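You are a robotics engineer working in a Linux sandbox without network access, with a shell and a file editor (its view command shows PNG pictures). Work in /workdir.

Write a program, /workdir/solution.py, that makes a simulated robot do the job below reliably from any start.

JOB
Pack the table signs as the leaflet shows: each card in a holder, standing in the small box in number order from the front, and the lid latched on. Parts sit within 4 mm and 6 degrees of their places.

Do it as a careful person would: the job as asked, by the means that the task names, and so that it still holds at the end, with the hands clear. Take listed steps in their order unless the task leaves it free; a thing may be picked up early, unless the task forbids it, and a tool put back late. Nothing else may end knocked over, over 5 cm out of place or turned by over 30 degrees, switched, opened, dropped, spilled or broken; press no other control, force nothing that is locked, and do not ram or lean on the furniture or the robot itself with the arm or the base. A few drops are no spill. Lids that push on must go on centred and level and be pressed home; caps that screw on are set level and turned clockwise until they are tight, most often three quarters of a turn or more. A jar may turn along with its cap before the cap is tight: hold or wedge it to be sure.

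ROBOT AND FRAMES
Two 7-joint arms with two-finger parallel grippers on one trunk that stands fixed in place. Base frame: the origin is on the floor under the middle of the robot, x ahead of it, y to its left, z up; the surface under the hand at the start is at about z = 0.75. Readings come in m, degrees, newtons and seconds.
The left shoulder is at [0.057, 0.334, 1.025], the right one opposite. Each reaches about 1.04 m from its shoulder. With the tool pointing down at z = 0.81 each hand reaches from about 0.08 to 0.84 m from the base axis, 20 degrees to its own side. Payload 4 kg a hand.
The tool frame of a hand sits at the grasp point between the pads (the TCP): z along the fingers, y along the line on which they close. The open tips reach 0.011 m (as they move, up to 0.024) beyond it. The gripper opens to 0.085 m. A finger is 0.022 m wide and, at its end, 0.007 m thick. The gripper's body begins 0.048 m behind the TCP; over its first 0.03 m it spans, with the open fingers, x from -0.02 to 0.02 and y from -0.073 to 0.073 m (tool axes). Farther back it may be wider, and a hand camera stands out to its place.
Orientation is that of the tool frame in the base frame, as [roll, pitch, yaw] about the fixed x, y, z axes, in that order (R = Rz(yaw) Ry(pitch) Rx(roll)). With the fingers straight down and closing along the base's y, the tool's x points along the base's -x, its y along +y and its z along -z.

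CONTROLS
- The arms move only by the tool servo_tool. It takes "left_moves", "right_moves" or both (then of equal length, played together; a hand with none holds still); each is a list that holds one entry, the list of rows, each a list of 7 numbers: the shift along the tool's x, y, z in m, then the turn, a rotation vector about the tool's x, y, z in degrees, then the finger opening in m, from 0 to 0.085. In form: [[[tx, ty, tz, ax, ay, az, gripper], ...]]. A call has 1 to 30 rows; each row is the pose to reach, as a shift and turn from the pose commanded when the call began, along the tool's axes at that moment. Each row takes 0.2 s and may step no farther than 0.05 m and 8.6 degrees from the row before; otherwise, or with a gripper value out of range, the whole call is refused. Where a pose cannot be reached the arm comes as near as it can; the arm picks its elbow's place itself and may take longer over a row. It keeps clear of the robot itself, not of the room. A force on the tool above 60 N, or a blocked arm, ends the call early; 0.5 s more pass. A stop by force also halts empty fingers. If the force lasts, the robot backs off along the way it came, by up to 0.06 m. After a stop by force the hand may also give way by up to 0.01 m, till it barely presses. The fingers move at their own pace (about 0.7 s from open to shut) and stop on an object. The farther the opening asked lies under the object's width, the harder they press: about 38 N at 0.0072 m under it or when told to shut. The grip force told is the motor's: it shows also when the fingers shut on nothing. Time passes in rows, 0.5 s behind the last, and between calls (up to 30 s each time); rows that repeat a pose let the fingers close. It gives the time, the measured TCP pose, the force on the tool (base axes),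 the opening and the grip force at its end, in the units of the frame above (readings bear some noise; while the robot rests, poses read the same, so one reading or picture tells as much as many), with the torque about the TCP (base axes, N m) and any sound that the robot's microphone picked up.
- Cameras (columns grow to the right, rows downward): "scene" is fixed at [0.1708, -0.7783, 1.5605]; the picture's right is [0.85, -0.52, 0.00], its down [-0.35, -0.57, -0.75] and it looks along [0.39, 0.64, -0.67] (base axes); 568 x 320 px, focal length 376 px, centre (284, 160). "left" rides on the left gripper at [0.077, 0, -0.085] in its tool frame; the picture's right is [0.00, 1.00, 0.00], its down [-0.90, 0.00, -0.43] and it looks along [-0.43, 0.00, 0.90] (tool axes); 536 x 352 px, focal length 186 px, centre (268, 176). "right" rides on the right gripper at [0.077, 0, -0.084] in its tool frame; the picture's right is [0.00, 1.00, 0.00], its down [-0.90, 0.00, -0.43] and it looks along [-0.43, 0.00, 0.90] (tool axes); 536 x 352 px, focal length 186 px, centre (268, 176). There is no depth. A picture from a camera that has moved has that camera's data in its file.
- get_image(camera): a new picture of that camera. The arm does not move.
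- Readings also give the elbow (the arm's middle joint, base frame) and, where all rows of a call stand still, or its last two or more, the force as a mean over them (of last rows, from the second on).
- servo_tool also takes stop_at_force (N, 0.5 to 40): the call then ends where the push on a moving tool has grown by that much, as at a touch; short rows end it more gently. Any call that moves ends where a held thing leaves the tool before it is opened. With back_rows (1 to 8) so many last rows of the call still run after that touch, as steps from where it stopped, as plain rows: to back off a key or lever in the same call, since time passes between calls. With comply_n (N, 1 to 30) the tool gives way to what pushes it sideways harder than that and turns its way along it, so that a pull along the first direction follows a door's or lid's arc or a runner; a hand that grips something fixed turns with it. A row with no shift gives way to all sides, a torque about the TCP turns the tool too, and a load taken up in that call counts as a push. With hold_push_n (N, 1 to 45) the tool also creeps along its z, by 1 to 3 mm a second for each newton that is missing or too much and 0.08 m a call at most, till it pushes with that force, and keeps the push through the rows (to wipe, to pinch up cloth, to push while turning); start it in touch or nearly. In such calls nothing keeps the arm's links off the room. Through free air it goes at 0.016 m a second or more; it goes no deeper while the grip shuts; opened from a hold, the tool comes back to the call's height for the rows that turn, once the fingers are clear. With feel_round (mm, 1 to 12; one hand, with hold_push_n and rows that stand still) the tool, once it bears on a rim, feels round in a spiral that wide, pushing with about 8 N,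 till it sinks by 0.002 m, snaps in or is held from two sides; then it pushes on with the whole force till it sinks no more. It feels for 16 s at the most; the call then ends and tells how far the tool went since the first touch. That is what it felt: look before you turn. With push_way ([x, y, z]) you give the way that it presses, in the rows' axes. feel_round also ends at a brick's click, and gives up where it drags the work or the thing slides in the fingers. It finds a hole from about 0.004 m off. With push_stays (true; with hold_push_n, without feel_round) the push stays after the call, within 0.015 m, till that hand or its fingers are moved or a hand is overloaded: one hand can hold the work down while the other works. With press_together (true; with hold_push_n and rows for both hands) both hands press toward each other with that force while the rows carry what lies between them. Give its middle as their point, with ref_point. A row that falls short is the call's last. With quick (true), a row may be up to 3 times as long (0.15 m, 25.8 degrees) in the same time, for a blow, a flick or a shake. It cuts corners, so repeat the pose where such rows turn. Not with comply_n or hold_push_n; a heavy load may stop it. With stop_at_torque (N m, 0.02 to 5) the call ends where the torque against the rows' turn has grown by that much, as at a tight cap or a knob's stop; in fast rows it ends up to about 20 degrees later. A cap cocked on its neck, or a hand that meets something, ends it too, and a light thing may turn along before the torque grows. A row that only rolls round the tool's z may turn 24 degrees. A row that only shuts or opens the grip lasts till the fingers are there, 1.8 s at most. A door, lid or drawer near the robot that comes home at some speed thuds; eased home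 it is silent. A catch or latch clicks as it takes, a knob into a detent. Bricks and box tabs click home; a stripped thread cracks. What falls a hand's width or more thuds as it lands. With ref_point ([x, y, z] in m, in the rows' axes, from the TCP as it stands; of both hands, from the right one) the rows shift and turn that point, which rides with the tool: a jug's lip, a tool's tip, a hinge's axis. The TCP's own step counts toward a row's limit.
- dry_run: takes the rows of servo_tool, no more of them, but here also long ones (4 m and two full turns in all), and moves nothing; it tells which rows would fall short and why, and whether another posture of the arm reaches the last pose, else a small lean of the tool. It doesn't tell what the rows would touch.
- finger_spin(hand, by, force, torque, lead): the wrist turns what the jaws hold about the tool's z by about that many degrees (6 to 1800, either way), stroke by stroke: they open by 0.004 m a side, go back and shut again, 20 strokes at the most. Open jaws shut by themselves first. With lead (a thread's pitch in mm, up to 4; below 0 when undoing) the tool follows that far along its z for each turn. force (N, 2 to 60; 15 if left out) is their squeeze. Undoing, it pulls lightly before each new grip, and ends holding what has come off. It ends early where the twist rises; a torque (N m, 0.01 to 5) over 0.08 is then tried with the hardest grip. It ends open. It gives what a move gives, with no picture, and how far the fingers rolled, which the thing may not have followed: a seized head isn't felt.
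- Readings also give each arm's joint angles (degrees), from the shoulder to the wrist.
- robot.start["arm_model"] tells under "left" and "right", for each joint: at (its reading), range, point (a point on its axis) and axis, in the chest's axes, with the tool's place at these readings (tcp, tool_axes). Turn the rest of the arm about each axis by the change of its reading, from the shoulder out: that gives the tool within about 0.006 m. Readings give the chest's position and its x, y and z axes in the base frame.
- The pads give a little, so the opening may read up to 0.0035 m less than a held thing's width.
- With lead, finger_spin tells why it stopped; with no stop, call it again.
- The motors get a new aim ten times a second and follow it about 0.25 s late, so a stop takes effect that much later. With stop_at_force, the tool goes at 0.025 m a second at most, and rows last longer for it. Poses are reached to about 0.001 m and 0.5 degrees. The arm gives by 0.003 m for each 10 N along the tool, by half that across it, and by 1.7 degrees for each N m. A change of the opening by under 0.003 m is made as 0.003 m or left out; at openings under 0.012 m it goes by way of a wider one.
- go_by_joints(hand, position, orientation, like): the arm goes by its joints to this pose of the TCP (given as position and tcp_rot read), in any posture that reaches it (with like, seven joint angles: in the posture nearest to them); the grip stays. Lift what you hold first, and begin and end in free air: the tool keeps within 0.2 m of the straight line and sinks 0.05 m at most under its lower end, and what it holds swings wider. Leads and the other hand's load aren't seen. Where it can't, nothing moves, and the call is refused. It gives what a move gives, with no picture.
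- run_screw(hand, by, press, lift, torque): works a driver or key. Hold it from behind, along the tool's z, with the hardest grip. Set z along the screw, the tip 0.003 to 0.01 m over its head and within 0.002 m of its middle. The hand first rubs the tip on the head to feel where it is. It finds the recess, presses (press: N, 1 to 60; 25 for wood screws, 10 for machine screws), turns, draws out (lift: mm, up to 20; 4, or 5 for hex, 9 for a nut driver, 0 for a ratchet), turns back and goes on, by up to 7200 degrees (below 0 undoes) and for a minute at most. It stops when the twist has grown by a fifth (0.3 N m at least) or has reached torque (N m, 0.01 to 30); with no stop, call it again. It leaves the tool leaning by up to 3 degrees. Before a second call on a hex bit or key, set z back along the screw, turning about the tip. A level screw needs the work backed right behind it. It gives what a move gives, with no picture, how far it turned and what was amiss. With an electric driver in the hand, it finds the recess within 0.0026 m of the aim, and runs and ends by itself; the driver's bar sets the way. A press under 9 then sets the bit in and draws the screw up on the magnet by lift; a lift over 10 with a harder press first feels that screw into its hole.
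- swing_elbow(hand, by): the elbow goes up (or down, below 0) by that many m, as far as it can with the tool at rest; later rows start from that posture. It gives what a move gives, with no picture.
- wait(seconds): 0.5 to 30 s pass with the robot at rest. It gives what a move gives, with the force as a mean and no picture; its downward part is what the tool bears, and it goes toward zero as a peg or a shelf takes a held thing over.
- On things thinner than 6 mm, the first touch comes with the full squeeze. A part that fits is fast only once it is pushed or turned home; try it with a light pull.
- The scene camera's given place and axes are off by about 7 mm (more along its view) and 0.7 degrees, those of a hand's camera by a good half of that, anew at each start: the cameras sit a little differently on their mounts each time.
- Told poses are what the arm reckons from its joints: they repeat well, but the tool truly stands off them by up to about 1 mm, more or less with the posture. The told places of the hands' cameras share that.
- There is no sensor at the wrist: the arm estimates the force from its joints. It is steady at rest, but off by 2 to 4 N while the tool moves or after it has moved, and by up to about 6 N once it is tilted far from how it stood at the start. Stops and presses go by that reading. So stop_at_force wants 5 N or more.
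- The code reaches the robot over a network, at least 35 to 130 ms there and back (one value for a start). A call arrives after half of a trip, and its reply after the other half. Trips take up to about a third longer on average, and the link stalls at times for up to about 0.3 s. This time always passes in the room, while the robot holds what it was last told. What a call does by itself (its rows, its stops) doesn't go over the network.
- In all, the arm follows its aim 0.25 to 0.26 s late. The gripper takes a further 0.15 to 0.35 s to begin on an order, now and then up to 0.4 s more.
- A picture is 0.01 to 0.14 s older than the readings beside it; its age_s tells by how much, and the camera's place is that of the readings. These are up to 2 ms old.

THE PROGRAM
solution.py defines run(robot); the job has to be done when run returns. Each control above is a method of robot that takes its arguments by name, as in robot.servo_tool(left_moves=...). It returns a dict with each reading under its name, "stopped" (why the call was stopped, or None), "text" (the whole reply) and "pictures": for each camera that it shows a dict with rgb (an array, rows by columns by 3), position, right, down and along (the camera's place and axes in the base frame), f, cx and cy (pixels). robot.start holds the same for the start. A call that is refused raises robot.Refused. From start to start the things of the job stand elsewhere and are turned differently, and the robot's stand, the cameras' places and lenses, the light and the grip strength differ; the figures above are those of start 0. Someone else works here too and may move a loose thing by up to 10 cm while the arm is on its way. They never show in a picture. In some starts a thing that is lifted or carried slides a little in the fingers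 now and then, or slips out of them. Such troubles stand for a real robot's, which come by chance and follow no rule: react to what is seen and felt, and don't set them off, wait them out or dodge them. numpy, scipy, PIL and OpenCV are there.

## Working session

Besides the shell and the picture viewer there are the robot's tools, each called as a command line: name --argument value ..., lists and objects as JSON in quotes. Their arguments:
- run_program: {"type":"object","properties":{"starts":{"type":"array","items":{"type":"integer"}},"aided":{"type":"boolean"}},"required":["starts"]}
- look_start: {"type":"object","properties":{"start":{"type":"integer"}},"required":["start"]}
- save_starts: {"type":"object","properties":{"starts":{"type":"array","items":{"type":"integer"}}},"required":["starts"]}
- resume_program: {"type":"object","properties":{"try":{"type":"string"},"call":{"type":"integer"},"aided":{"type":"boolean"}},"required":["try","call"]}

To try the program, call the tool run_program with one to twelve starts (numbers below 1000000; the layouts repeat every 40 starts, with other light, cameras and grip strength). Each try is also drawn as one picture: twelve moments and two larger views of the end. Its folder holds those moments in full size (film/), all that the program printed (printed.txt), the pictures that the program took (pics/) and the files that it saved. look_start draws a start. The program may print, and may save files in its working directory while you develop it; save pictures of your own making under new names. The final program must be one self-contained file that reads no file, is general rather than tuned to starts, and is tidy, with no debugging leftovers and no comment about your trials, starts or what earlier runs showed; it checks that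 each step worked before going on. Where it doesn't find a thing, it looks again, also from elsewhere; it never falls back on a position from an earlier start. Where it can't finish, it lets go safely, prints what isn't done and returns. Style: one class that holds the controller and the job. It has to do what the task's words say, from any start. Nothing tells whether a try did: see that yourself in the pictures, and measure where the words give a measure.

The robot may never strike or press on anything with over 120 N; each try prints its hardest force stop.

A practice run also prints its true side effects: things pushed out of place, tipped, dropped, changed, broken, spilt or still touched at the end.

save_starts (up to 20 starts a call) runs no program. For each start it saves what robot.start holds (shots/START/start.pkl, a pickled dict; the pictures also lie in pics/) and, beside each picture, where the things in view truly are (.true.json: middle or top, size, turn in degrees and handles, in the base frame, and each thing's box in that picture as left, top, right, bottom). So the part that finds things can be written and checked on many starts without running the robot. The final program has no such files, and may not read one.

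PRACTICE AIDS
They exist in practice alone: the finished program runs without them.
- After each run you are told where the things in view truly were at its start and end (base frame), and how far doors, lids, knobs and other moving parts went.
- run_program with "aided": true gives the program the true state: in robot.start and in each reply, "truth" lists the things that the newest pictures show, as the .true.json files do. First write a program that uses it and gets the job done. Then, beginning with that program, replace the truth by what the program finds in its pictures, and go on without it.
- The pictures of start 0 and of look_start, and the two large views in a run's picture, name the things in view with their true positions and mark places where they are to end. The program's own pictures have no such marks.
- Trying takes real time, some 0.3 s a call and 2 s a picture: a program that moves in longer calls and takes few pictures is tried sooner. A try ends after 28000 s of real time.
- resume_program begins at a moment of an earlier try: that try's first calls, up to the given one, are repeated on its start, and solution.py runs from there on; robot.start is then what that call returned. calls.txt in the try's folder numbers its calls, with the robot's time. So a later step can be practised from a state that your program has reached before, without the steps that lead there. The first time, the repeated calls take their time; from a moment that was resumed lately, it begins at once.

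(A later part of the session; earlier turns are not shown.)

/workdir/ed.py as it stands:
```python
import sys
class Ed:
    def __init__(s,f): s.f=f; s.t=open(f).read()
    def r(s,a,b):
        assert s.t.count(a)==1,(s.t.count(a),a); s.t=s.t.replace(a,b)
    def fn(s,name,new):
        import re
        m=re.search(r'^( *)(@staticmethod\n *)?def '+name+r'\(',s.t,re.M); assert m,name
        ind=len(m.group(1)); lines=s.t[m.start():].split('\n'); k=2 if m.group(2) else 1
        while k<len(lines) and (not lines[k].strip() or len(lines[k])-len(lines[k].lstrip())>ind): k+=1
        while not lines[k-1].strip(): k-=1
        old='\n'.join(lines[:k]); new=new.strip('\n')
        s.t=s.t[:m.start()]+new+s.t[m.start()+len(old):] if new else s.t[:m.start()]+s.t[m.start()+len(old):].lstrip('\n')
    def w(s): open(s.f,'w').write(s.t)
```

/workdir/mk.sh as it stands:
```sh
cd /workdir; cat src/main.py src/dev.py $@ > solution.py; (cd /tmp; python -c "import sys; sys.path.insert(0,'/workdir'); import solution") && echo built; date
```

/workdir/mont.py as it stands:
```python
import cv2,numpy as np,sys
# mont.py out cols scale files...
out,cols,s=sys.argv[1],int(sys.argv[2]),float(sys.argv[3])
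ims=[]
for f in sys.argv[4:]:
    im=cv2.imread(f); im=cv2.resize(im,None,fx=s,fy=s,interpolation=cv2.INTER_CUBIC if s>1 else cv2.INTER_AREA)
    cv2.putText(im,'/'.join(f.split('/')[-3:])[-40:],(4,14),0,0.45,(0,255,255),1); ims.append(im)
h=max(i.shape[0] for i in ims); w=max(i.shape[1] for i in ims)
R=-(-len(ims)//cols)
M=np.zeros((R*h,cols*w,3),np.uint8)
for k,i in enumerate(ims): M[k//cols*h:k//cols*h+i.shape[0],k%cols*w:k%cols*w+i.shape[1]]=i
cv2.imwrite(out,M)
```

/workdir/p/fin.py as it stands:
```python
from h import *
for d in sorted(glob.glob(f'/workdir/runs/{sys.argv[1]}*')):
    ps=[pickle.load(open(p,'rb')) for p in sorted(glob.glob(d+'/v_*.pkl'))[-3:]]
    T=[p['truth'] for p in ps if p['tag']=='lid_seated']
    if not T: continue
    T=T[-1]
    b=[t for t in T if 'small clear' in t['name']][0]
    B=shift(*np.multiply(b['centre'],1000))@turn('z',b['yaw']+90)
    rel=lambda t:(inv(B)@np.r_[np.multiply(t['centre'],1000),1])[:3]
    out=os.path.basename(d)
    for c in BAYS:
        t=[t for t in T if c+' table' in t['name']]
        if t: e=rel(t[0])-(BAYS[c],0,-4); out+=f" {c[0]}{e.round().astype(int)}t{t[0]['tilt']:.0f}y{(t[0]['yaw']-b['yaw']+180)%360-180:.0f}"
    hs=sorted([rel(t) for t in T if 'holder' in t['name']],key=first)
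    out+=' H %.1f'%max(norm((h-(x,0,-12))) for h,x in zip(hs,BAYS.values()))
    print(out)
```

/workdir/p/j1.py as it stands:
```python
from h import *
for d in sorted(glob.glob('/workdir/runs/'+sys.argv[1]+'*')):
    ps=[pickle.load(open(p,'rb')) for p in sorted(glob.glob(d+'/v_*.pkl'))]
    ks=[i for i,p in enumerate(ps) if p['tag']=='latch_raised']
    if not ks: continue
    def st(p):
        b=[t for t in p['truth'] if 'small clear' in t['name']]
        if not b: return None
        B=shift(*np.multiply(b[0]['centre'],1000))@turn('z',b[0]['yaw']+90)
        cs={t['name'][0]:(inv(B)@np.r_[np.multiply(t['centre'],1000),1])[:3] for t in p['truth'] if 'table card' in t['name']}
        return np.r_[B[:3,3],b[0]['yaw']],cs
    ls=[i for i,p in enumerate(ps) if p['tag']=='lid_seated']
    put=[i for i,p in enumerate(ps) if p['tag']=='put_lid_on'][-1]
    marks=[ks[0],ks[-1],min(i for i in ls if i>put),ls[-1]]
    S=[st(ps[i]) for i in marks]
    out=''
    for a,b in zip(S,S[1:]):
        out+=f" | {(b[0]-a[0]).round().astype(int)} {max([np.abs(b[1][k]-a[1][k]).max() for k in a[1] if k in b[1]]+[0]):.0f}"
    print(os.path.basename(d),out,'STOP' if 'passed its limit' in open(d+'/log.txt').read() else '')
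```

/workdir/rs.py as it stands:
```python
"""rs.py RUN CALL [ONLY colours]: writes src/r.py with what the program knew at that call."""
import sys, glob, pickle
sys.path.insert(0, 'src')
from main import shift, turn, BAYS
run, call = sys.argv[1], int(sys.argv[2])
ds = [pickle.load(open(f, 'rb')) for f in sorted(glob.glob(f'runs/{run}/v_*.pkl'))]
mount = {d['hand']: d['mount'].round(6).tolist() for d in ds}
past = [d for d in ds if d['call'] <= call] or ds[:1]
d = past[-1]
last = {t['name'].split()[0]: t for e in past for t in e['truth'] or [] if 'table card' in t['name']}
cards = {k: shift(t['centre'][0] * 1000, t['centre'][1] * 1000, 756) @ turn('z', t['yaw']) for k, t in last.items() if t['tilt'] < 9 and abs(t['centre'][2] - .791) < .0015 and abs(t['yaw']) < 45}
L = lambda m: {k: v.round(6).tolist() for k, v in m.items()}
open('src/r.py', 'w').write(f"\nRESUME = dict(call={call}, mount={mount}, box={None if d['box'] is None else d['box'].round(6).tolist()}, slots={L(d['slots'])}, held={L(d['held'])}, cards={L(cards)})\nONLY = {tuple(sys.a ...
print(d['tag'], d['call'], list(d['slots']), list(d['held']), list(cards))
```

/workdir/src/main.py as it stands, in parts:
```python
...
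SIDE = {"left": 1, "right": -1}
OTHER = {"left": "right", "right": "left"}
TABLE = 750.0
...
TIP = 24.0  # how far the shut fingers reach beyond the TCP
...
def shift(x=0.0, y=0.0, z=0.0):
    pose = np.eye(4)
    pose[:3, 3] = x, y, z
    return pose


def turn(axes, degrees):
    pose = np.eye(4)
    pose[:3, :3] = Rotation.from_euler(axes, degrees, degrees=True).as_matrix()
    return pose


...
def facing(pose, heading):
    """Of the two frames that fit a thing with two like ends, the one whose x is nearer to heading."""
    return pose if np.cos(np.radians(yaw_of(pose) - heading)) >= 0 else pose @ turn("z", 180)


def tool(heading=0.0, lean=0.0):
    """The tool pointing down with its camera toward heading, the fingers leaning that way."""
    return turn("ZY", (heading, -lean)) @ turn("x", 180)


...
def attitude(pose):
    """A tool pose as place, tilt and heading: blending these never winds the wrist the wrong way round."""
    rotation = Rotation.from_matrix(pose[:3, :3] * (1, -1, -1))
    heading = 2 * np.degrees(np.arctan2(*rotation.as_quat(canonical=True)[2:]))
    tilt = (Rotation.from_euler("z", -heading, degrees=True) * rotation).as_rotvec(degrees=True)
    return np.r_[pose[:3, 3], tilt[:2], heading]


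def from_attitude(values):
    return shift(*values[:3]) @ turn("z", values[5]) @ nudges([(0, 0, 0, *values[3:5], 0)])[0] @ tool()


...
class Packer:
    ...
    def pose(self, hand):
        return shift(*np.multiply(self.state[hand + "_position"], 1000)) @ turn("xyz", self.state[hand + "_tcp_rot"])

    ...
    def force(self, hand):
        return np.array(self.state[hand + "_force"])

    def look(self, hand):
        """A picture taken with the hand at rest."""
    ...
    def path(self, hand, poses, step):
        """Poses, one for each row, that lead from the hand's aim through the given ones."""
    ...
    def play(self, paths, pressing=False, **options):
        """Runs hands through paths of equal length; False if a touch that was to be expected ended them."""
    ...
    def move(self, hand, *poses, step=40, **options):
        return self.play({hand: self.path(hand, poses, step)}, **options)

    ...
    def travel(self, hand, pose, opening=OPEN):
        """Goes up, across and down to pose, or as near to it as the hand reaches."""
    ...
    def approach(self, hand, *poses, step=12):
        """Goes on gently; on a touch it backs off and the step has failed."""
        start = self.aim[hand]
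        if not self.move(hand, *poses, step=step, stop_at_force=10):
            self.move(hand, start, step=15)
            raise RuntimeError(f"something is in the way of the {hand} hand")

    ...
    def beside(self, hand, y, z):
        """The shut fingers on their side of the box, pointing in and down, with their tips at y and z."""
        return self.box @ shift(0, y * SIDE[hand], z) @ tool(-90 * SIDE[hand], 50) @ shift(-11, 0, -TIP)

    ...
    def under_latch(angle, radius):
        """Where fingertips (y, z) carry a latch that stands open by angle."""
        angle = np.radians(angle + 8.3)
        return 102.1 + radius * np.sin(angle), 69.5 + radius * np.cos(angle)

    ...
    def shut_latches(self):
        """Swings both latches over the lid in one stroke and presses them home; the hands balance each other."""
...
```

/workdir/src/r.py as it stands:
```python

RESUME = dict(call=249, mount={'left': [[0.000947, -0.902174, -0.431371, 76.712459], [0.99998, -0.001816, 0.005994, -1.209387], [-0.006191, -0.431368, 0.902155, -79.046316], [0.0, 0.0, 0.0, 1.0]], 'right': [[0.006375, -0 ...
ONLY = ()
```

```bash
cd /workdir; grep -n "put_lid_on\|set down\|push\|shut_latches\|latch \|lid_seated" runs/098_start158/log.txt | cut -c1-190 | tail -n +12 | head -32; (cd p; python j1.py 098 2>&1 | head; python fin.py 098); ls runs/098_start158/v_08[0-5]*.png; python mont.py v/m.png 2 1.3 runs/098_start158/v_081*.png runs/098_start158/v_082*.png runs/098_start158/v_083*.png runs/098_start158/v_085*.png
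```

```text
125: 72 latch right 154 true [157.5]
127: 75 see_latch     BOX       pale   q 0.73 step [-0.  0.  0.  0.  0. -0.] err [-0.9  0.2 -0.3] yaw 0.0 tilt 0
128: 75 latch right 64 true [65.9]
129: 77 lid_seated    LID       pale   q 0.42 step [ 3.9 -2.8 -9.2 -1.6 -1.1 -0.5] err [271.4  -7.4  68.4] yaw 1.4 tilt 0
132: 79 put_lid_on    BOX       pale   q 0.70 step [-0.1  0.1 -0.5  0.   0.  -0.1] err [-0.6 -0.7 -0.5] yaw -0.1 tilt 0
133: 79 put_lid_on    BOX       pale   q 0.74 step [ 0.  -0.1 -0.4  0.   0.  -0. ] err [-0.4 -0.6 -0.4] yaw 0.0 tilt 0
134: 79 put_lid_on    LID       pale   q 0.63 step [ 0.1 -1.1  1.4  0.   1.6  0. ] err [ 0.7 -0.2 -0. ] yaw 0.1 tilt 0
136:    set down [-0.2 -0.3 -0.2 -0.2 -0.1  0. ]
137: 81 lid_seated    LID       pale   q 0.72 step [-0.1  0.  -1.2  0.1  0.2  0.1] err [-0.5 -0.1  0.8] yaw 0.2 tilt 0
138: 81 lid_seated    LID       pale   q 0.72 step [-0.2  0.1 -1.2  0.2  0.2  0.2] err [-0.5 -0.1  0.8] yaw 0.2 tilt 0
139: 82 see_latch     SHUT_BOX  pale   q 0.76 step [ 0. -0.  0.  0.  0.  0.] err [-0.2  0.3  0. ] yaw -0.0 tilt 0
140: 82 latch right 66 true [65.9]
141: 83 see_latch     SHUT_BOX  pale   q 0.68 step [ 0.  0.  0.  0.  0. -0.] err [-1.  -1.4  0. ] yaw -0.5 tilt 0
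142: 83 latch left 68 true [65.9]
143:    call 291 t 489.3 shut_latches ['heard: click, click'] 
144:    push 291 [ -0.7  17.7   0.1 111.3  93.5] [  -2.3  -13.2    0.  -111.7   93.8]
145: 85 lid_seated    LID       pale   q 0.29 step [-6.   3.2 -6.9  0.5  4.4  2. ] err [  1.8  88.8 -16.8] yaw 22.8 tilt 9
148: 91 lid_seated    LID       pale   q 0.25 step [-3.8 -1.5 -7.6  6.   6.   0.6] err [  4.3  79.8 -25. ] yaw 21.9 tilt 9
151: 97 lid_seated    LID       pale   q 0.28 step [-6.   3.9 -8.2  1.   2.4  0.5] err [ -0.3  89.1 -18.9] yaw 21.6 tilt 9
154:103 lid_seated    LID       pale   q 0.28 step [ -6.    5.5 -15.8  -0.3  -2.5   1.6] err [ -4.2  92.3 -24. ] yaw 22.3 tilt 9
157:109 lid_seated    LID       pale   q 0.28 step [-5.8  4.5 -9.2  0.6  0.4 -1. ] err [ -4.5  89.8 -19.1] yaw 20.0 tilt 9
160:115 lid_seated    LID       pale   q 0.29 step [-6.   3.6 -9.1  1.7  4.5  1.7] err [  3.   88.5 -20.7] yaw 22.9 tilt 9
163:121 lid_seated    LID       pale   q 0.28 step [-6.   3.1 -7.   0.1  4.4  1.9] err [  1.5  88.7 -16.3] yaw 22.6 tilt 9
166:127 lid_seated    LID       pale   q 0.28 step [-4.  -1.4 -4.5  5.1  5.   2. ] err [  4.3  81.2 -20.7] yaw 22.9 tilt 9
169:133 lid_seated    LID       pale   q 0.30 step [-6.   3.5 -7.   0.3  4.8  2. ] err [  3.1  89.5 -16.4] yaw 23.1 tilt 9
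172:139 lid_seated    LID       pale   q 0.28 step [-6.   3.5 -8.3  1.1  2.5  0.8] err [ -0.1  89.  -19. ] yaw 21.9 tilt 9
174:142 see_latch     BOX       pale   q 0.49 step [ 0.1 -0.   0.   0.   0.   0. ] err [-1.5  0.6 -0.8] yaw -0.6 tilt 0
175:142 latch left 6 true [0.0]
180:149 see_latch     BOX       pale   q 0.48 step [ 0.1 -0.   0.   0.   0.   0. ] err [-1.   0.3 -0.8] yaw -0.5 tilt 0
181:149 latch left 2 true [0.0]
186:156 see_latch     BOX       pale   q 0.49 step [ 0.  -0.1  0.   0.   0.   0. ] err [-1.5 -0.9 -0.8] yaw -0.7 tilt 0
187:156 latch left 0 true [0.0]
098_start152  | [0 1 0 0] 1 | [0 0 0 0] 0 | [ 1 -2  0  0] 2 
098_start153  | [0 1 0 1] 1 | [0 0 0 0] 0 | [ 1 -1  0 -1] 2 
098_start154  | [-1  1  0  0] 1 | [0 0 0 0] 0 | [-1  0  0  1] 2 
098_start155  | [0 0 0 1] 1 | [0 0 0 0] 0 | [ 5 -2  0  1] 3 STOP
098_start156  | [0 0 0 0] 1 | [0 0 0 0] 0 | [1 0 0 0] 1 
098_start157  | [0 1 0 0] 1 | [0 0 0 0] 0 | [ 2 -1  0  0] 3 
098_start158  | [ 1 -1  0  0] 3 | [-1  1  0  0] 2 | [ 1 -1  0  0] 2 
098_start159  | [0 0 0 0] 1 | [0 0 0 0] 0 | [ 0 -1  0  0] 4 
098_start152 r[ 0 -3  0]t0y1 y[-1 -1  0]t0y-1 g[1 0 0]t0y0 b[-1  0  0]t0y0 H 1.7
098_start153 r[-1  0  0]t0y1 y[-1  1  0]t0y0 g[0 0 0]t0y1 b[ 0 -1  0]t0y0 H 0.8
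098_start154 r[ 0 -1  0]t0y1 y[-1  0  0]t0y0 g[0 0 0]t0y0 b[-1  0  0]t0y0 H 1.3
098_start155 r[0 0 0]t0y0 y[-2  1  0]t0y0 g[0 3 0]t0y0 b[0 2 0]t0y0 H 2.5
098_start156 r[1 2 0]t0y0 y[0 0 0]t0y0 g[1 2 0]t0y0 b[ 1 -1  0]t0y0 H 1.7
098_start157 r[-1  0  0]t0y0 y[-1 -2  0]t0y0 g[-2 -2  0]t0y0 b[-1 -1  0]t0y0 H 1.3
098_start159 r[ 0 -1  0]t0y1 y[ 1 -1  0]t0y0 g[ 1 -1  0]t0y0 b[ 0 -2  0]t0y-1 H 1.4
runs/098_start158/v_080_lid_seated.png
runs/098_start158/v_081_lid_seated.png
runs/098_start158/v_082_see_latch.png
runs/098_start158/v_083_see_latch.png
runs/098_start158/v_084_lid_seated.png
runs/098_start158/v_085_lid_seated.png
```

View /workdir/v/m.png

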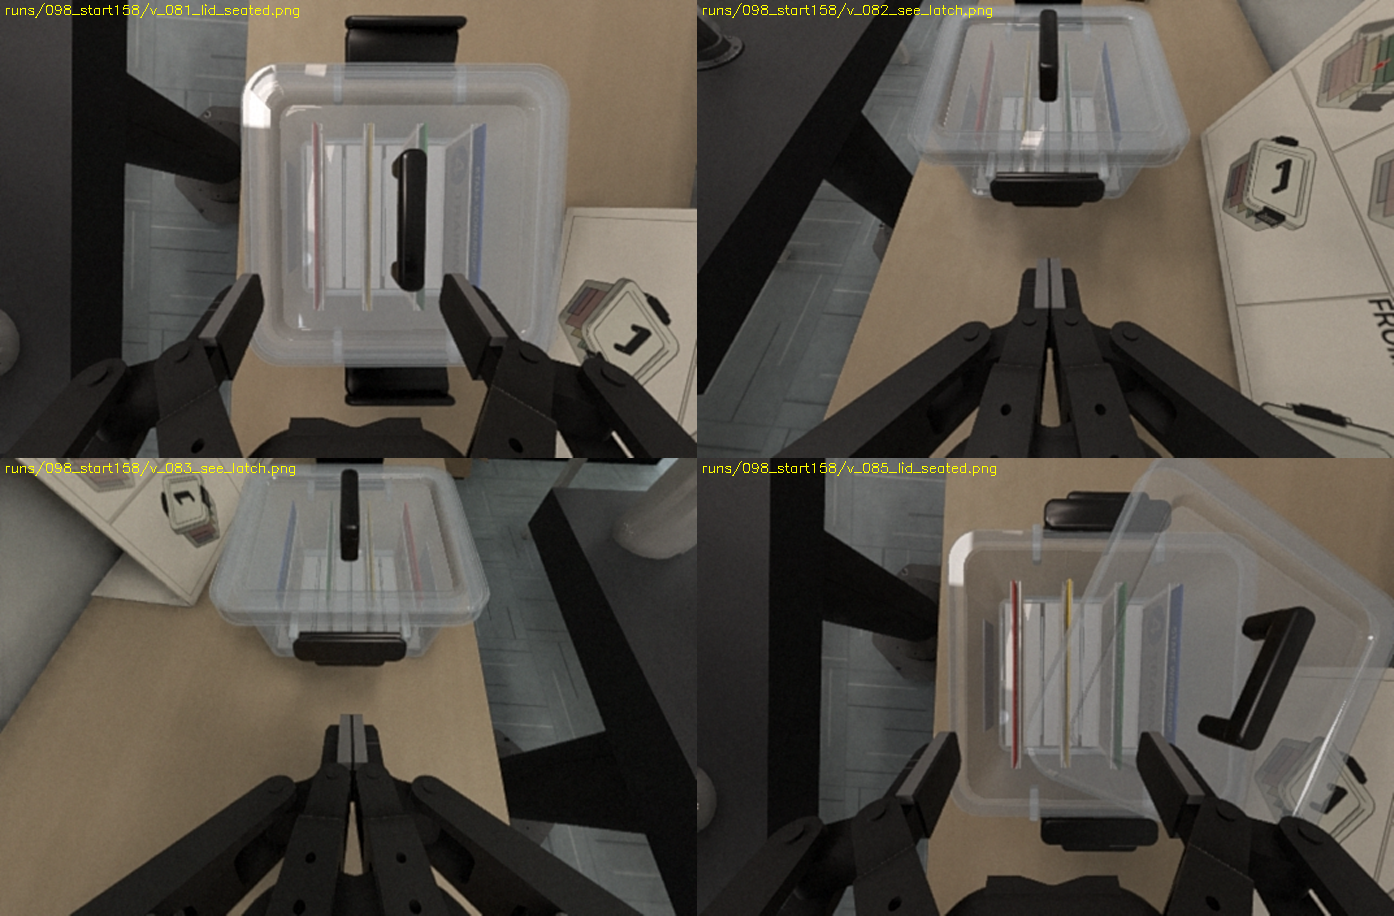

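```bash
cd /workdir; sed -n 286,294p runs/098_start158/calls.txt; python rs.py 098_start158 290; cat > src/x24.py <<'EOF'
class X(Dev):
    def tell(self):
        self.look("left")
        T = self.state["truth"]
        get = lambda k: [t for t in T if k in t["name"]]
        b, l = get("small clear")[0], get("lid w")[0]
        print("box", b["centre"], b["yaw"], "lid", l["centre"], l["yaw"], l["tilt"], [(t["name"][:2], round(t["now"])) for t in get("latch")])
    def run(self):
        self.covered = True
        both = lambda points: self.play({hand: [self.beside(hand, *point) for point in points] for hand in SIDE}, pressing=True)
        under = [(170, 90), (155, 72), (140, 60), (130, 54), (130, 54)]
        swing = [self.under_latch(angle, 29.5) for angle in range(105, 40, -10)] + [(121, 89), (116, 92.5)]
        stroke = under + swing + [(y, 94) for y in range(113, 102, -2)]
        both(stroke[:N]); print(N, stroke[N - 1], self.clicks); self.tell()
N = 20
EOF
sh mk.sh src/r.py src/x24.py
```

```text
286 477.2 s get_image
287 479.8 s servo_tool
288 479.9 s get_image
289 484.5 s servo_tool
290 484.6 s get_image
291 489.3 s servo_tool
292 492.2 s servo_tool
293 493.2 s servo_tool
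294 496.9 s servo_tool
see_latch 290 ['blue', 'red', 'yellow', 'green'] [] []
built
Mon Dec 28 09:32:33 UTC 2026
```

resume_program --try "098_start158" --call 290 --aided true

```text
start 158: the program ran to its end; ended at 489 s after 2 calls; force stops 0; side effects: sign box latch right is still touched; sign box latch left is still touched; picture: runs/099_start158/film.png
truly, at the start (base frame, m): small clear box middle [0.51, -0.161, 0.797], turned -86.0 degrees; lid with the black handle middle [0.51, -0.432, 0.769], turned -178.0 degrees; acrylic sign holder middle [0.404, 0.055, 0.781], turned -92.0 degrees; red table card middle [0.613, 0.282, 0.791], turned -11.0 degrees; acrylic sign holder middle [0.466, 0.103, 0.781], turned -86.0 degrees; yellow table card middle [0.601, 0.223, 0.791], turned -11.0 degrees; acrylic sign holder middle [0.548, 0.055, 0.781], turned 98.0 degrees; green table card middle [0.618, 0.312, 0.791], turned -11.0 degrees; acrylic sign holder middle [0.696, 0.017, 0.781], turned -125.0 degrees; blue table card middle [0.606, 0.249, 0.791], turned -11.0 degrees; right latch of the small box middle [0.518, -0.274, 0.81], turned to 158.0 degrees (shut 0.0, open 158.0); left latch of the small box middle [0.501, -0.048, 0.81], turned to 158.0 degrees (shut 0.0, open 158.0); card rack middle [0.609, 0.266, 0.76], turned -11.0 degrees; marker pack middle [0.465, 0.385, 0.759], turned -3.0 degrees; table sign leaflet middle [0.747, -0.349, 0.895], turned -94.0 degrees; red timer middle [0.615, 0.385, 0.759], turned -95.0 degrees
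truly, at the end (base frame, m): small clear box middle [0.504, -0.16, 0.798], turned -86.0 degrees; lid with the black handle middle [0.505, -0.16, 0.851], turned -86.0 degrees; acrylic sign holder middle [0.483, -0.161, 0.785], turned -86.0 degrees; red table card middle [0.443, -0.163, 0.793], turned -86.0 degrees; acrylic sign holder middle [0.443, -0.164, 0.785], turned -86.0 degrees; yellow table card middle [0.483, -0.16, 0.793], turned -86.0 degrees; acrylic sign holder middle [0.566, -0.156, 0.785], turned 94.0 degrees; green table card middle [0.524, -0.158, 0.793], turned -86.0 degrees; acrylic sign holder middle [0.524, -0.158, 0.785], turned -86.0 degrees; blue table card middle [0.566, -0.155, 0.794], turned -86.0 degrees; right latch of the small box middle [0.512, -0.267, 0.84], turned to -0.0 degrees (shut 0.0, open 158.0); left latch of the small box middle [0.497, -0.053, 0.84], turned to -0.0 degrees (shut 0.0, open 158.0); table sign leaflet middle [0.747, -0.349, 0.895], turned -94.0 degrees; card rack middle [0.609, 0.261, 0.76], turned -12.0 degrees; marker pack middle [0.465, 0.385, 0.759], turned -3.0 degrees; red timer middle [0.615, 0.385, 0.759], turned -95.0 degrees
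truly, parts that move: right latch of the small box turns from 0 (shut) to 158 (open) degrees: 158 at the start, -0 to 158 on the way, -0 at the end; left latch of the small box turns from 0 (shut) to 158 (open) degrees: 158 at the start, -0 to 158 on the way, -0 at the end; brown kit box inner wall turns from 90 (shut) to 0 (open) degrees: -0 at the start, -0 to -0 on the way, -0 at the end; brown kit box left front ear turns from 90 (shut) to 0 (open) degrees: -0 at the start, -0 to -0 on the way, -0 at the end; brown kit box wall top turns from 90 (shut) to 0 (open) degrees: -0 at the start, -0 to -0 on the way, -0 at the end; brown kit box front wall turns from 90 (shut) to 0 (open) degrees: -0 at the start, -0 to -0 on the way, -0 at the end; brown kit box right front ear turns from 90 (shut) to 0 (open) degrees: -0 at the start, -0 to -0 on the way, -0 at the end
20 (103, 94) 2
box [0.504, -0.16, 0.798] -86.0 lid [0.505, -0.16, 0.851] -86.0 0 [('ri', 0), ('le', 0)]
t 489.2 calls 292 pictures 1
```

```bash
cd /workdir; cat > src/x25.py <<'EOF'
class X(Dev):
    def tell(self):
        self.look("left")
        T = self.state["truth"]
        now = {t["name"][:9]: np.r_[np.multiply(t["centre"], 1000), t.get("yaw") or 0] for t in T if "lid w" in t["name"] or "table card" in t["name"] or "small clear" in t["name"]}
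        old, self.was = getattr(self, "was", now), now
        box = now["small cle"] - old["small cle"]
        self.rel = max(np.abs(now[k] - old[k] - box)[:3].max() for k in now if k in old)
        ang = [next((round(t["now"]) for t in T if h + " latch" in t["name"]), -1) for h in SIDE]
        self.box = facing(shift(*now["small cle"][:2], TABLE) @ turn("z", now["small cle"][3] + 90), 0)
        return f"{ang[0]}/{ang[1]}<{box[0]:.0f},{box[1]:.0f},{box[2]:.0f};{self.rel:.0f}>"
    def beside(self, hand, y, z, lean=50):
        return self.box @ shift(0, y * SIDE[hand], z) @ tool(-90 * SIDE[hand], lean) @ shift(-11, 0, -TIP)
    def tips(self, h):
        return np.r_[(inv(self.box) @ np.r_[self.force(h), 0])[1:3], (inv(self.box) @ self.pose(h) @ (-11, 0, TIP, 1))[1:3]]
    def open_latch(self, hand):
        other = OTHER[hand]
        self.travel(other, self.beside(other, 56, 135, 30), opening=0)
        self.move(other, self.beside(other, 56, 92, 30), step=5, stop_at_force=20)
        print("anchor", self.tips(other))
        self.travel(hand, self.beside(hand, 65, 135, 30), opening=0)
        self.approach(hand, self.beside(hand, 65, 109, 30))
        for y in range(73, 106, 4):
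            ok = self.move(hand, self.beside(hand, y, 109, 30), step=2, pressing=True)
            print(y, self.tips(hand), self.tips(other), self.tell() if y % 8 == 1 else "")
            if not ok: break
        self.play({h: [shift(z=z) @ self.aim[h] for z in range(5, 41, 5)] for h in SIDE}, pressing=True)
    def run(self):
        self.covered = True
        self.latches = dict.fromkeys(SIDE, 66)
        self.tell(); self.shut_latches(); print(self.tell())
        for hand in SIDE:
            self.open_latch(hand); print(hand, self.tell())
EOF
sh mk.sh src/r.py src/x25.py
```

```text
built
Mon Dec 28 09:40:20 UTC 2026
```

resume_program --try "098_start158" --call 290 --aided true

```text
start 158: the program ran to its end; ended at 535 s after 47 calls; force stops 0; side effects: none; picture: runs/100_start158/film.png
truly, at the start (base frame, m): small clear box middle [0.51, -0.161, 0.797], turned -86.0 degrees; lid with the black handle middle [0.51, -0.432, 0.769], turned -178.0 degrees; acrylic sign holder middle [0.404, 0.055, 0.781], turned -92.0 degrees; red table card middle [0.613, 0.282, 0.791], turned -11.0 degrees; acrylic sign holder middle [0.466, 0.103, 0.781], turned -86.0 degrees; yellow table card middle [0.601, 0.223, 0.791], turned -11.0 degrees; acrylic sign holder middle [0.548, 0.055, 0.781], turned 98.0 degrees; green table card middle [0.618, 0.312, 0.791], turned -11.0 degrees; acrylic sign holder middle [0.696, 0.017, 0.781], turned -125.0 degrees; blue table card middle [0.606, 0.249, 0.791], turned -11.0 degrees; right latch of the small box middle [0.518, -0.274, 0.81], turned to 158.0 degrees (shut 0.0, open 158.0); left latch of the small box middle [0.501, -0.048, 0.81], turned to 158.0 degrees (shut 0.0, open 158.0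); card rack middle [0.609, 0.266, 0.76], turned -11.0 degrees; marker pack middle [0.465, 0.385, 0.759], turned -3.0 degrees; table sign leaflet middle [0.747, -0.349, 0.895], turned -94.0 degrees; red timer middle [0.615, 0.385, 0.759], turned -95.0 degrees
truly, at the end (base frame, m): small clear box middle [0.504, -0.153, 0.797], turned -85.0 degrees; lid with the black handle middle [0.504, -0.154, 0.85], turned -85.0 degrees; acrylic sign holder middle [0.483, -0.156, 0.785], turned -85.0 degrees; red table card middle [0.443, -0.159, 0.793], turned -85.0 degrees; acrylic sign holder middle [0.443, -0.159, 0.785], turned -85.0 degrees; yellow table card middle [0.483, -0.156, 0.793], turned -85.0 degrees; acrylic sign holder middle [0.565, -0.149, 0.785], turned 95.0 degrees; green table card middle [0.524, -0.152, 0.793], turned -85.0 degrees; acrylic sign holder middle [0.524, -0.153, 0.785], turned -85.0 degrees; blue table card middle [0.565, -0.148, 0.793], turned -85.0 degrees; left latch of the small box middle [0.493, -0.032, 0.831], turned to 63.8 degrees (shut 0.0, open 158.0); right latch of the small box middle [0.515, -0.274, 0.831], turned to 63.4 degrees (shut 0.0, open 158.0); table sign leaflet middle [0.747, -0.349, 0.895], turned -94.0 degrees; card rack middle [0.609, 0.261, 0.76], turned -12.0 degrees
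truly, parts that move: right latch of the small box turns from 0 (shut) to 158 (open) degrees: 158 at the start, -0 to 158 on the way, 63.4 at the end; left latch of the small box turns from 0 (shut) to 158 (open) degrees: 158 at the start, -0 to 158 on the way, 63.8 at the end
0/0<1,0,0;0>
anchor [ -0.3   1.9 -75.5  90.2]
73 [-3.2 -1.3 91.  98.5] [  0.1   0.9 -75.5  90.2] 0/0<0,0,1;1>
77 [-2.7 -0.2 96.1 98.5] [  3.    3.6 -73.7  91.5] 
81 [ 0.9 -0.5 99.  99.7] [  8.6   4.9 -71.3  93.1] 0/0<0,7,0;3>
85 [  0.3  -2.7 104.3  97.7] [  6.4   6.9 -78.8  92.1] 
89 [  1.   -3.  108.1  98.1] [  6.2   6.8 -78.8  92.1] 35/0<0,0,-1;1>
93 [  0.7  -0.9 112.1  98.5] [  6.1   7.1 -78.9  92.1] 
97 [  0.3  -1.1 116.3  98.5] [  5.9   6.8 -79.1  92.1] 50/0<0,0,0;1>
101 [ -0.1  -0.8 120.3  98.2] [  5.8   6.9 -79.2  92.1] 
105 [ -0.5  -1.6 124.7  98.1] [  5.9   6.9 -79.3  92.1] 64/0<0,0,0;0>
left 64/0<0,-1,0;1>
  MISS open_latch left [ 5.4 -0.4 -6.6  0.2  0.3  0.2] [497.2 -75.8 857.3  -0.  -30.  -85. ] [ 12.  43. -30.  94.  -8.  28.  60.] call 319
anchor [ 2.  11.3 73.5 89.4]
73 [  3.   -0.1 -91.1  97.9] [ 1.7 11.3 73.5 89.4] 64/0<0,0,0;1>
77 [  7.4   0.6 -91.3  98.5] [ 1.4 11.2 73.4 89.5] 
81 [ 12.2   1.1 -92.   98.9] [ 1.3 11.  73.4 89.5] 64/1<0,0,1;1>
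85 [   0.8   -0.2 -104.6   97.4] [ 1.7 11.1 73.4 89.4] 
89 [   1.4   -0.4 -108.4   97.9] [ 1.5 11.1 73.4 89.4] 64/37<0,0,-1;1>
93 [   1.9   -0.5 -112.4   97.1] [ 1.7 11.3 73.4 89.4] 
97 [   1.2   -0.6 -116.5   97.8] [ 1.5 11.  73.4 89.4] 64/51<0,0,0;0>
101 [   1.    -0.4 -120.5   98.1] [ 1.4 11.1 73.4 89.4] 
105 [   0.2    0.2 -124.6   98. ] [ 1.6 10.9 73.3 89.4] 64/63<0,0,0;0>
right 64/63<0,0,0;1>
t 534.8 calls 337 pictures 14
```

```bash
cd /workdir; cat > src/x25.py <<'EOF'
class X(Dev):
    def tell(self):
        self.look("left")
        T = self.state["truth"]
        now = {t["name"][:9]: np.r_[np.multiply(t["centre"], 1000), t.get("yaw") or 0] for t in T if "lid w" in t["name"] or "table card" in t["name"] or "small clear" in t["name"]}
        old, self.was = getattr(self, "was", now), now
        box = now["small cle"] - old["small cle"]
        self.rel = max([np.abs(now[k] - old[k] - box)[:3].max() for k in now if k in old and k[:3] != "lid"])
        self.tilt = max([t["tilt"] for t in T if "table card" in t["name"]] + [0])
        self.ang = [next((round(t["now"]) for t in T if h + " latch" in t["name"]), -1) for h in SIDE]
        self.box = facing(shift(*now["small cle"][:2], TABLE) @ turn("z", now["small cle"][3] + 90), 0)
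        self.off = (inv(self.box) @ np.r_[now["lid with "][:3], 1])[:3] - (0, 0, 100) if "lid with " in now else np.full(3, 99)
        self.thrown = np.abs(self.off).max() > 5
        return f"{norm(box[:2]):.0f}/{self.rel:.0f}" + "T" * self.thrown + "L" * (self.tilt > 6)
    def note(self, reply):
        self.hard = getattr(self, "hard", 0) + ("limit" in (reply.get("stopped") or ""))
        return super().note(reply)
    def missed(self, *a): pass
    def beside(self, hand, y, z, lean=50):
        return self.box @ shift(0, y * SIDE[hand], z) @ tool(-90 * SIDE[hand], lean) @ shift(-11, 0, -TIP)
    def both(self, points, **k):
        return self.play({hand: [self.beside(hand, *point) for point in points] for hand in SIDE}, pressing=True, **k)
    def open_both(self):
        self.play({h: self.path(h, [self.beside(h, 130, 130, 40), self.beside(h, 58, 125, 30)], 15) [:0] + [from_attitude(v) for v in np.r_[np.linspace(attitude(self.aim[h]), attitude(self.beside(h, 125, 135, 35)), 5)[1:], np.linspace(attitude(self.beside(h, 125, 135, 35)), attitude(self.beside(h, 58, 125, 30)), 4)[1:]]] for h in SIDE}, pressing=True)
        for hand in SIDE:
            other = OTHER[hand]
            self.move(other, self.beside(other, 56, 125, 30), self.beside(other, 56, 106, 30), self.beside(other, 56, 98.5, 30), step=8, pressing=True)
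            self.play({hand: [self.beside(hand, y, z, 30) for y, z in [(58, 125), (62, 112), (66, 109)] + [(y, 109) for y in range(72, 107, 3)] + [(104, 116), (100, 130), (80, 130)]]}, pressing=True)
        self.move("left", self.beside("left", 56, 130, 30), step=10, pressing=True)
        self.play({h: [from_attitude(v) for v in np.linspace(attitude(self.aim[h]), attitude(self.beside(h, 185, 125)), 6)[1:]] for h in SIDE}, pressing=True)
    def stroke(self, v):
        rest = {hand: self.force(hand) for hand in SIDE}
        self.clicks = self.hard = 0
        for stroke in STROKES[v](self):
            if not self.both(stroke) or self.clicks >= 2 or max(norm(self.force(hand) - rest[hand]) for hand in SIDE) > 46:
                break
        self.play({hand: [shift(*self.box[:2, 1] * SIDE[hand] * back) @ self.aim[hand] for back in range(4, 49, 4)] for hand in SIDE}, pressing=True)
    def run(self):
        self.covered = True; out = {v: [] for v in STROKES}
        self.tell()
        for rep in range(REPS):
            v = list(STROKES)[rep % len(STROKES)]
            self.stroke(v); out[v].append(self.tell() + "S" * self.hard + "?" * (max(self.ang) > 2))
            if self.thrown: print("thrown in stroke", v, rep, "call", self.calls); break
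            self.open_both(); s = self.tell()
            if self.thrown or min(self.ang) < 40 and min(self.ang) >= 0: print("open", s, self.ang, rep, "call", self.calls)
            if self.thrown: break
        for v in out: print(v, " ".join(out[v]))
UNDER = [(170, 90), (155, 72), (140, 60), (130, 54), (130, 54)]
def later(y0): return [[(y + 2, 94), (y, 94)] for y in range(y0, 74, -4)]
def V0(s): return [UNDER + [s.under_latch(a, 29.5) for a in range(105, 40, -10)] + [(121, 89), (116, 92.5)] + [(y, 94) for y in range(113, 102, -2)]] + later(99)
STROKES = dict(V0=V0); REPS = 40
EOF
sh mk.sh src/r.py src/x25.py
```

```text
built
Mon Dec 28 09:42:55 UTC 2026
```

resume_program --try "098_start158" --call 290 --aided true

```text
start 158: the program crashed; ended at 485 s after 1 calls; force stops 0; side effects: none; picture: runs/101_start158/film.png
truly, at the start (base frame, m): small clear box middle [0.51, -0.161, 0.797], turned -86.0 degrees; lid with the black handle middle [0.51, -0.432, 0.769], turned -178.0 degrees; acrylic sign holder middle [0.404, 0.055, 0.781], turned -92.0 degrees; red table card middle [0.613, 0.282, 0.791], turned -11.0 degrees; acrylic sign holder middle [0.466, 0.103, 0.781], turned -86.0 degrees; yellow table card middle [0.601, 0.223, 0.791], turned -11.0 degrees; acrylic sign holder middle [0.548, 0.055, 0.781], turned 98.0 degrees; green table card middle [0.618, 0.312, 0.791], turned -11.0 degrees; acrylic sign holder middle [0.696, 0.017, 0.781], turned -125.0 degrees; blue table card middle [0.606, 0.249, 0.791], turned -11.0 degrees; right latch of the small box middle [0.518, -0.274, 0.81], turned to 158.0 degrees (shut 0.0, open 158.0); left latch of the small box middle [0.501, -0.048, 0.81], turned to 158.0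 degrees (shut 0.0, open 158.0); card rack middle [0.609, 0.266, 0.76], turned -11.0 degrees; marker pack middle [0.465, 0.385, 0.759], turned -3.0 degrees; table sign leaflet middle [0.747, -0.349, 0.895], turned -94.0 degrees; red timer middle [0.615, 0.385, 0.759], turned -95.0 degrees
truly, at the end (base frame, m): small clear box middle [0.503, -0.159, 0.797], turned -86.0 degrees; lid with the black handle middle [0.503, -0.159, 0.85], turned -86.0 degrees; acrylic sign holder middle [0.482, -0.161, 0.785], turned -86.0 degrees; red table card middle [0.442, -0.163, 0.793], turned -86.0 degrees; acrylic sign holder middle [0.442, -0.163, 0.785], turned -86.0 degrees; yellow table card middle [0.482, -0.16, 0.793], turned -86.0 degrees; acrylic sign holder middle [0.565, -0.155, 0.785], turned 94.0 degrees; green table card middle [0.523, -0.157, 0.793], turned -86.0 degrees; acrylic sign holder middle [0.523, -0.158, 0.785], turned -86.0 degrees; blue table card middle [0.565, -0.155, 0.793], turned -86.0 degrees; left latch of the small box middle [0.495, -0.038, 0.831], turned to 65.9 degrees (shut 0.0, open 158.0); right latch of the small box middle [0.512, -0.281, 0.831], turned to 65.9 degrees (shut 0.0, open 158.0); table sign leaflet middle [0.747, -0.349, 0.895], turned -94.0 degrees; card rack middle [0.609, 0.261, 0.76], turned -12.0 degrees; red timer middle [0.615, 0.385, 0.759], turned -95.0 degrees
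truly, parts that move: right latch of the small box turns from 0 (shut) to 158 (open) degrees: 158 at the start, 65.9 to 158 on the way, 65.9 at the end; left latch of the small box turns from 0 (shut) to 158 (open) degrees: 158 at the start, 65.9 to 158 on the way, 65.9 at the end
Traceback (most recent call last):
  File "solution.py", line 1469, in run
    try: d.run()
         ~~~~~^^
  File "solution.py", line 1514, in run
    self.tell()
    ~~~~~~~~~^^
  File "solution.py", line 1488, in tell
    return f"{norm(box[:2]):.0f}/{self.rel:.0f}" + "T" * self.thrown + "L" * (self.tilt > 6)
                                                   ~~~~^~~~~~~~~~~~~
TypeError: can't multiply sequence by non-int of type 'numpy.bool'
```

```bash
cd /workdir; sed -i 's/self.thrown = np.abs(self.off).max() > 5/self.thrown = bool(np.abs(self.off).max() > 5)/; s/"L" \* (self.tilt > 6)/"L" * bool(self.tilt > 6)/; s/"?" \* (max(self.ang) > 2)/"?" * bool(max(self.ang) > 2)/' src/x25.py; sh mk.sh src/r.py src/x25.py
```

```text
built
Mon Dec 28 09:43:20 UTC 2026
```

resume_program --try "098_start158" --call 290 --aided true

```text
start 158: the program crashed; ended at 619 s after 72 calls; force stops 2, the hardest at 72 N; side effects: none; picture: runs/102_start158/film.png
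truly, at the start (base frame, m): small clear box middle [0.51, -0.161, 0.797], turned -86.0 degrees; lid with the black handle middle [0.51, -0.432, 0.769], turned -178.0 degrees; acrylic sign holder middle [0.404, 0.055, 0.781], turned -92.0 degrees; red table card middle [0.613, 0.282, 0.791], turned -11.0 degrees; acrylic sign holder middle [0.466, 0.103, 0.781], turned -86.0 degrees; yellow table card middle [0.601, 0.223, 0.791], turned -11.0 degrees; acrylic sign holder middle [0.548, 0.055, 0.781], turned 98.0 degrees; green table card middle [0.618, 0.312, 0.791], turned -11.0 degrees; acrylic sign holder middle [0.696, 0.017, 0.781], turned -125.0 degrees; blue table card middle [0.606, 0.249, 0.791], turned -11.0 degrees; right latch of the small box middle [0.518, -0.274, 0.81], turned to 158.0 degrees (shut 0.0, open 158.0); left latch of the small box middle [0.501, -0.048, 0.81], turned to 158.0 degrees (shut 0.0, open 158.0); card rack middle [0.609, 0.266, 0.76], turned -11.0 degrees; marker pack middle [0.465, 0.385, 0.759], turned -3.0 degrees; table sign leaflet middle [0.747, -0.349, 0.895], turned -94.0 degrees; red timer middle [0.615, 0.385, 0.759], turned -95.0 degrees
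truly, at the end (base frame, m): small clear box middle [0.51, -0.158, 0.797], turned -91.0 degrees; lid with the black handle middle [0.51, -0.159, 0.85], turned -90.0 degrees; acrylic sign holder middle [0.489, -0.157, 0.785], turned -91.0 degrees; red table card middle [0.448, -0.157, 0.793], turned -91.0 degrees; acrylic sign holder middle [0.448, -0.156, 0.785], turned -91.0 degrees; yellow table card middle [0.489, -0.158, 0.793], turned -91.0 degrees; acrylic sign holder middle [0.57, -0.158, 0.785], turned 89.0 degrees; green table card middle [0.53, -0.158, 0.793], turned -91.0 degrees; acrylic sign holder middle [0.53, -0.157, 0.785], turned -91.0 degrees; blue table card middle [0.57, -0.158, 0.793], turned -91.0 degrees; left latch of the small box middle [0.511, -0.051, 0.84], turned to 0.0 degrees (shut 0.0, open 158.0); right latch of the small box middle [0.508, -0.265, 0.84], turned to 0.0 degrees (shut 0.0, open 158.0); table sign leaflet middle [0.747, -0.349, 0.895], turned -94.0 degrees; card rack middle [0.609, 0.261, 0.76], turned -12.0 degrees; marker pack middle [0.465, 0.385, 0.759], turned -3.0 degrees; red timer middle [0.615, 0.385, 0.759], turned -95.0 degrees
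truly, parts that move: right latch of the small box turns from 0 (shut) to 158 (open) degrees: 158 at the start, -0 to 158 on the way, 0 at the end; left latch of the small box turns from 0 (shut) to 158 (open) degrees: 158 at the start, -0 to 158 on the way, 0 at the end
open 4/1 [0, 56] 0 call 302
open 5/1 [0, 53] 2 call 329
open 5/2 [0, 54] 3 call 345
open 21/1 [0, 0] 4 call 361
Traceback (most recent call last):
  File "solution.py", line 1469, in run
    try: d.run()
         ~~~~~^^
  File "solution.py", line 1517, in run
    self.stroke(v); out[v].append(self.tell() + "S" * self.hard + "?" * bool(max(self.ang) > 2))
    ~~~~~~~~~~~^^^
  File "solution.py", line 1509, in stroke
    if not self.both(stroke) or self.clicks >= 2 or max(norm(self.force(hand) - rest[hand]) for hand in SIDE) > 46:
           ~~~~~~~~~^^^^^^^^
  File "solution.py", line 1496, in both
    return self.play({hand: [self.beside(hand, *point) for point in points] for hand in SIDE}, pressing=True, **k)
           ~~~~~~~~~^^^^^^^^^^^^^^^^^^^^^^^^^^^^^^^^^^^^^^^^^^^^^^^^^^^^^^^^^^^^^^^^^^^^^^^^^^^^^^^^^^^^^^^^^^^^^^
  File "solution.py", line 484, in play
    stopped = self.note(self.robot.servo_tool(**moves, **options))["stopped"]
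                        ~~~~~~~~~~~~~~~~~~~~~^^^^^^^^^^^^^^^^^^^^
Refused: row 1 steps farther than a row can; nothing moved
```

```bash
cd /workdir; grep -n "limit" runs/102_start158/log.txt | cut -c1-200; python - <<'EOF'
import sys; sys.path.insert(0,'/workdir')
from ed import Ed
e=Ed('/workdir/src/x25.py')
e.r('''self.beside(other, 56, 106, 30), self.beside(other, 56, 98.5, 30), step=8, pressing=True)''','''self.beside(other, 56, 106, 30), step=8, pressing=True)
            self.play({other: [self.aim[other]] * 3}, pressing=True, hold_push_n=22, push_way=(-self.aim[other][2, :3]).tolist(), push_stays=True)
            self.aim[other] = self.pose(other)
            if DEBUG: print(other, self.force(other), (inv(self.box) @ self.pose(other) @ (-11, 0, TIP, 1))[1:3])''')
e.r('''        self.clicks = self.hard = 0
''','''        self.both([(185, 115)]) if 0 else self.play({h: [from_attitude(v) for v in np.linspace(attitude(self.aim[h]), attitude(self.beside(h, 185, 115)), 4)[1:]] for h in SIDE}, pressing=True)
        self.clicks = self.hard = 0
''')
e.r('REPS = 40','REPS = 6; DEBUG = 1')
e.w()
EOF
sh mk.sh src/r.py src/x25.py
```

```text
6:    call 352 t 604.2 stroke [] stopped in row 1 (left hand): the force on the tool passed its limit at 60 N (the rea
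7:    call 356 t 610.2 open_both [] stopped in row 9 (right hand): the force on the tool passed its limit at 72 N (the re
built
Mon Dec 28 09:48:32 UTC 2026
```

resume_program --try "098_start158" --call 290 --aided true

```text
start 158: the program ran to its end; ended at 673 s after 103 calls; force stops 2, the hardest at 74 N; side effects: none; picture: runs/103_start158/film.png
truly, at the start (base frame, m): small clear box middle [0.51, -0.161, 0.797], turned -86.0 degrees; lid with the black handle middle [0.51, -0.432, 0.769], turned -178.0 degrees; acrylic sign holder middle [0.404, 0.055, 0.781], turned -92.0 degrees; red table card middle [0.613, 0.282, 0.791], turned -11.0 degrees; acrylic sign holder middle [0.466, 0.103, 0.781], turned -86.0 degrees; yellow table card middle [0.601, 0.223, 0.791], turned -11.0 degrees; acrylic sign holder middle [0.548, 0.055, 0.781], turned 98.0 degrees; green table card middle [0.618, 0.312, 0.791], turned -11.0 degrees; acrylic sign holder middle [0.696, 0.017, 0.781], turned -125.0 degrees; blue table card middle [0.606, 0.249, 0.791], turned -11.0 degrees; right latch of the small box middle [0.518, -0.274, 0.81], turned to 158.0 degrees (shut 0.0, open 158.0); left latch of the small box middle [0.501, -0.048, 0.81], turned to 158.0 degrees (shut 0.0, open 158.0); card rack middle [0.609, 0.266, 0.76], turned -11.0 degrees; marker pack middle [0.465, 0.385, 0.759], turned -3.0 degrees; table sign leaflet middle [0.747, -0.349, 0.895], turned -94.0 degrees; red timer middle [0.615, 0.385, 0.759], turned -95.0 degrees
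truly, at the end (base frame, m): small clear box middle [0.509, -0.112, 0.797], turned -79.0 degrees; lid with the black handle middle [0.508, -0.11, 0.85], turned -79.0 degrees; acrylic sign holder middle [0.488, -0.117, 0.785], turned -79.0 degrees; red table card middle [0.448, -0.124, 0.793], turned -78.0 degrees; acrylic sign holder middle [0.448, -0.124, 0.785], turned -78.0 degrees; yellow table card middle [0.488, -0.117, 0.793], turned -79.0 degrees; acrylic sign holder middle [0.568, -0.1, 0.785], turned 101.0 degrees; green table card middle [0.528, -0.108, 0.793], turned -79.0 degrees; acrylic sign holder middle [0.528, -0.109, 0.785], turned -79.0 degrees; blue table card middle [0.568, -0.099, 0.793], turned -79.0 degrees; right latch of the small box middle [0.531, -0.225, 0.837], turned to 34.4 degrees (shut 0.0, open 158.0); left latch of the small box middle [0.485, 0.008, 0.831], turned to 65.8 degrees (shut 0.0, open 158.0); table sign leaflet middle [0.747, -0.349, 0.895], turned -94.0 degrees; card rack middle [0.609, 0.261, 0.76], turned -12.0 degrees; marker pack middle [0.465, 0.385, 0.759], turned -3.0 degrees; red timer middle [0.615, 0.385, 0.759], turned -95.0 degrees
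truly, parts that move: right latch of the small box turns from 0 (shut) to 158 (open) degrees: 158 at the start, -0 to 158 on the way, 34.4 at the end; left latch of the small box turns from 0 (shut) to 158 (open) degrees: 158 at the start, -0 to 158 on the way, 65.8 at the end; brown kit box inner wall turns from 90 (shut) to 0 (open) degrees: -0 at the start, -0 to -0 on the way, -0 at the end
right [-5.2 -1.5 22.2] [-75.5  89.8]
left [-3.2  4.6 17.6] [75.4 89.1]
open 5/2 [72, 39] 0 call 305
right [-1.8 -0.5  4.3] [-86.5  97.1]
left [-3.9 14.8 22.2] [76.5 97.4]
open 14/6 [0, 103] 1 call 326
right [-4.6 -2.4 21.1] [-75.4  89.7]
left [-2.   8.3 22. ] [73.7 89.4]
right [-4.4 -3.5 22.7] [-75.   89.7]
left [-2.6  8.8 23.1] [75.3 89.2]
right [-4.8 -2.6 22.4] [-74.8  89.7]
left [-2.5  6.2 22.1] [74.3 89.6]
right [-5.2 -3.4 22.1] [-74.2  89.8]
left [-1.4  2.8 17. ] [74.1 89.4]
open 4/3 [66, 34] 5 call 393
V0 1/1 21/2? 2/2 2/1 1/4 4/2S?
t 672.8 calls 393 pictures 13
```

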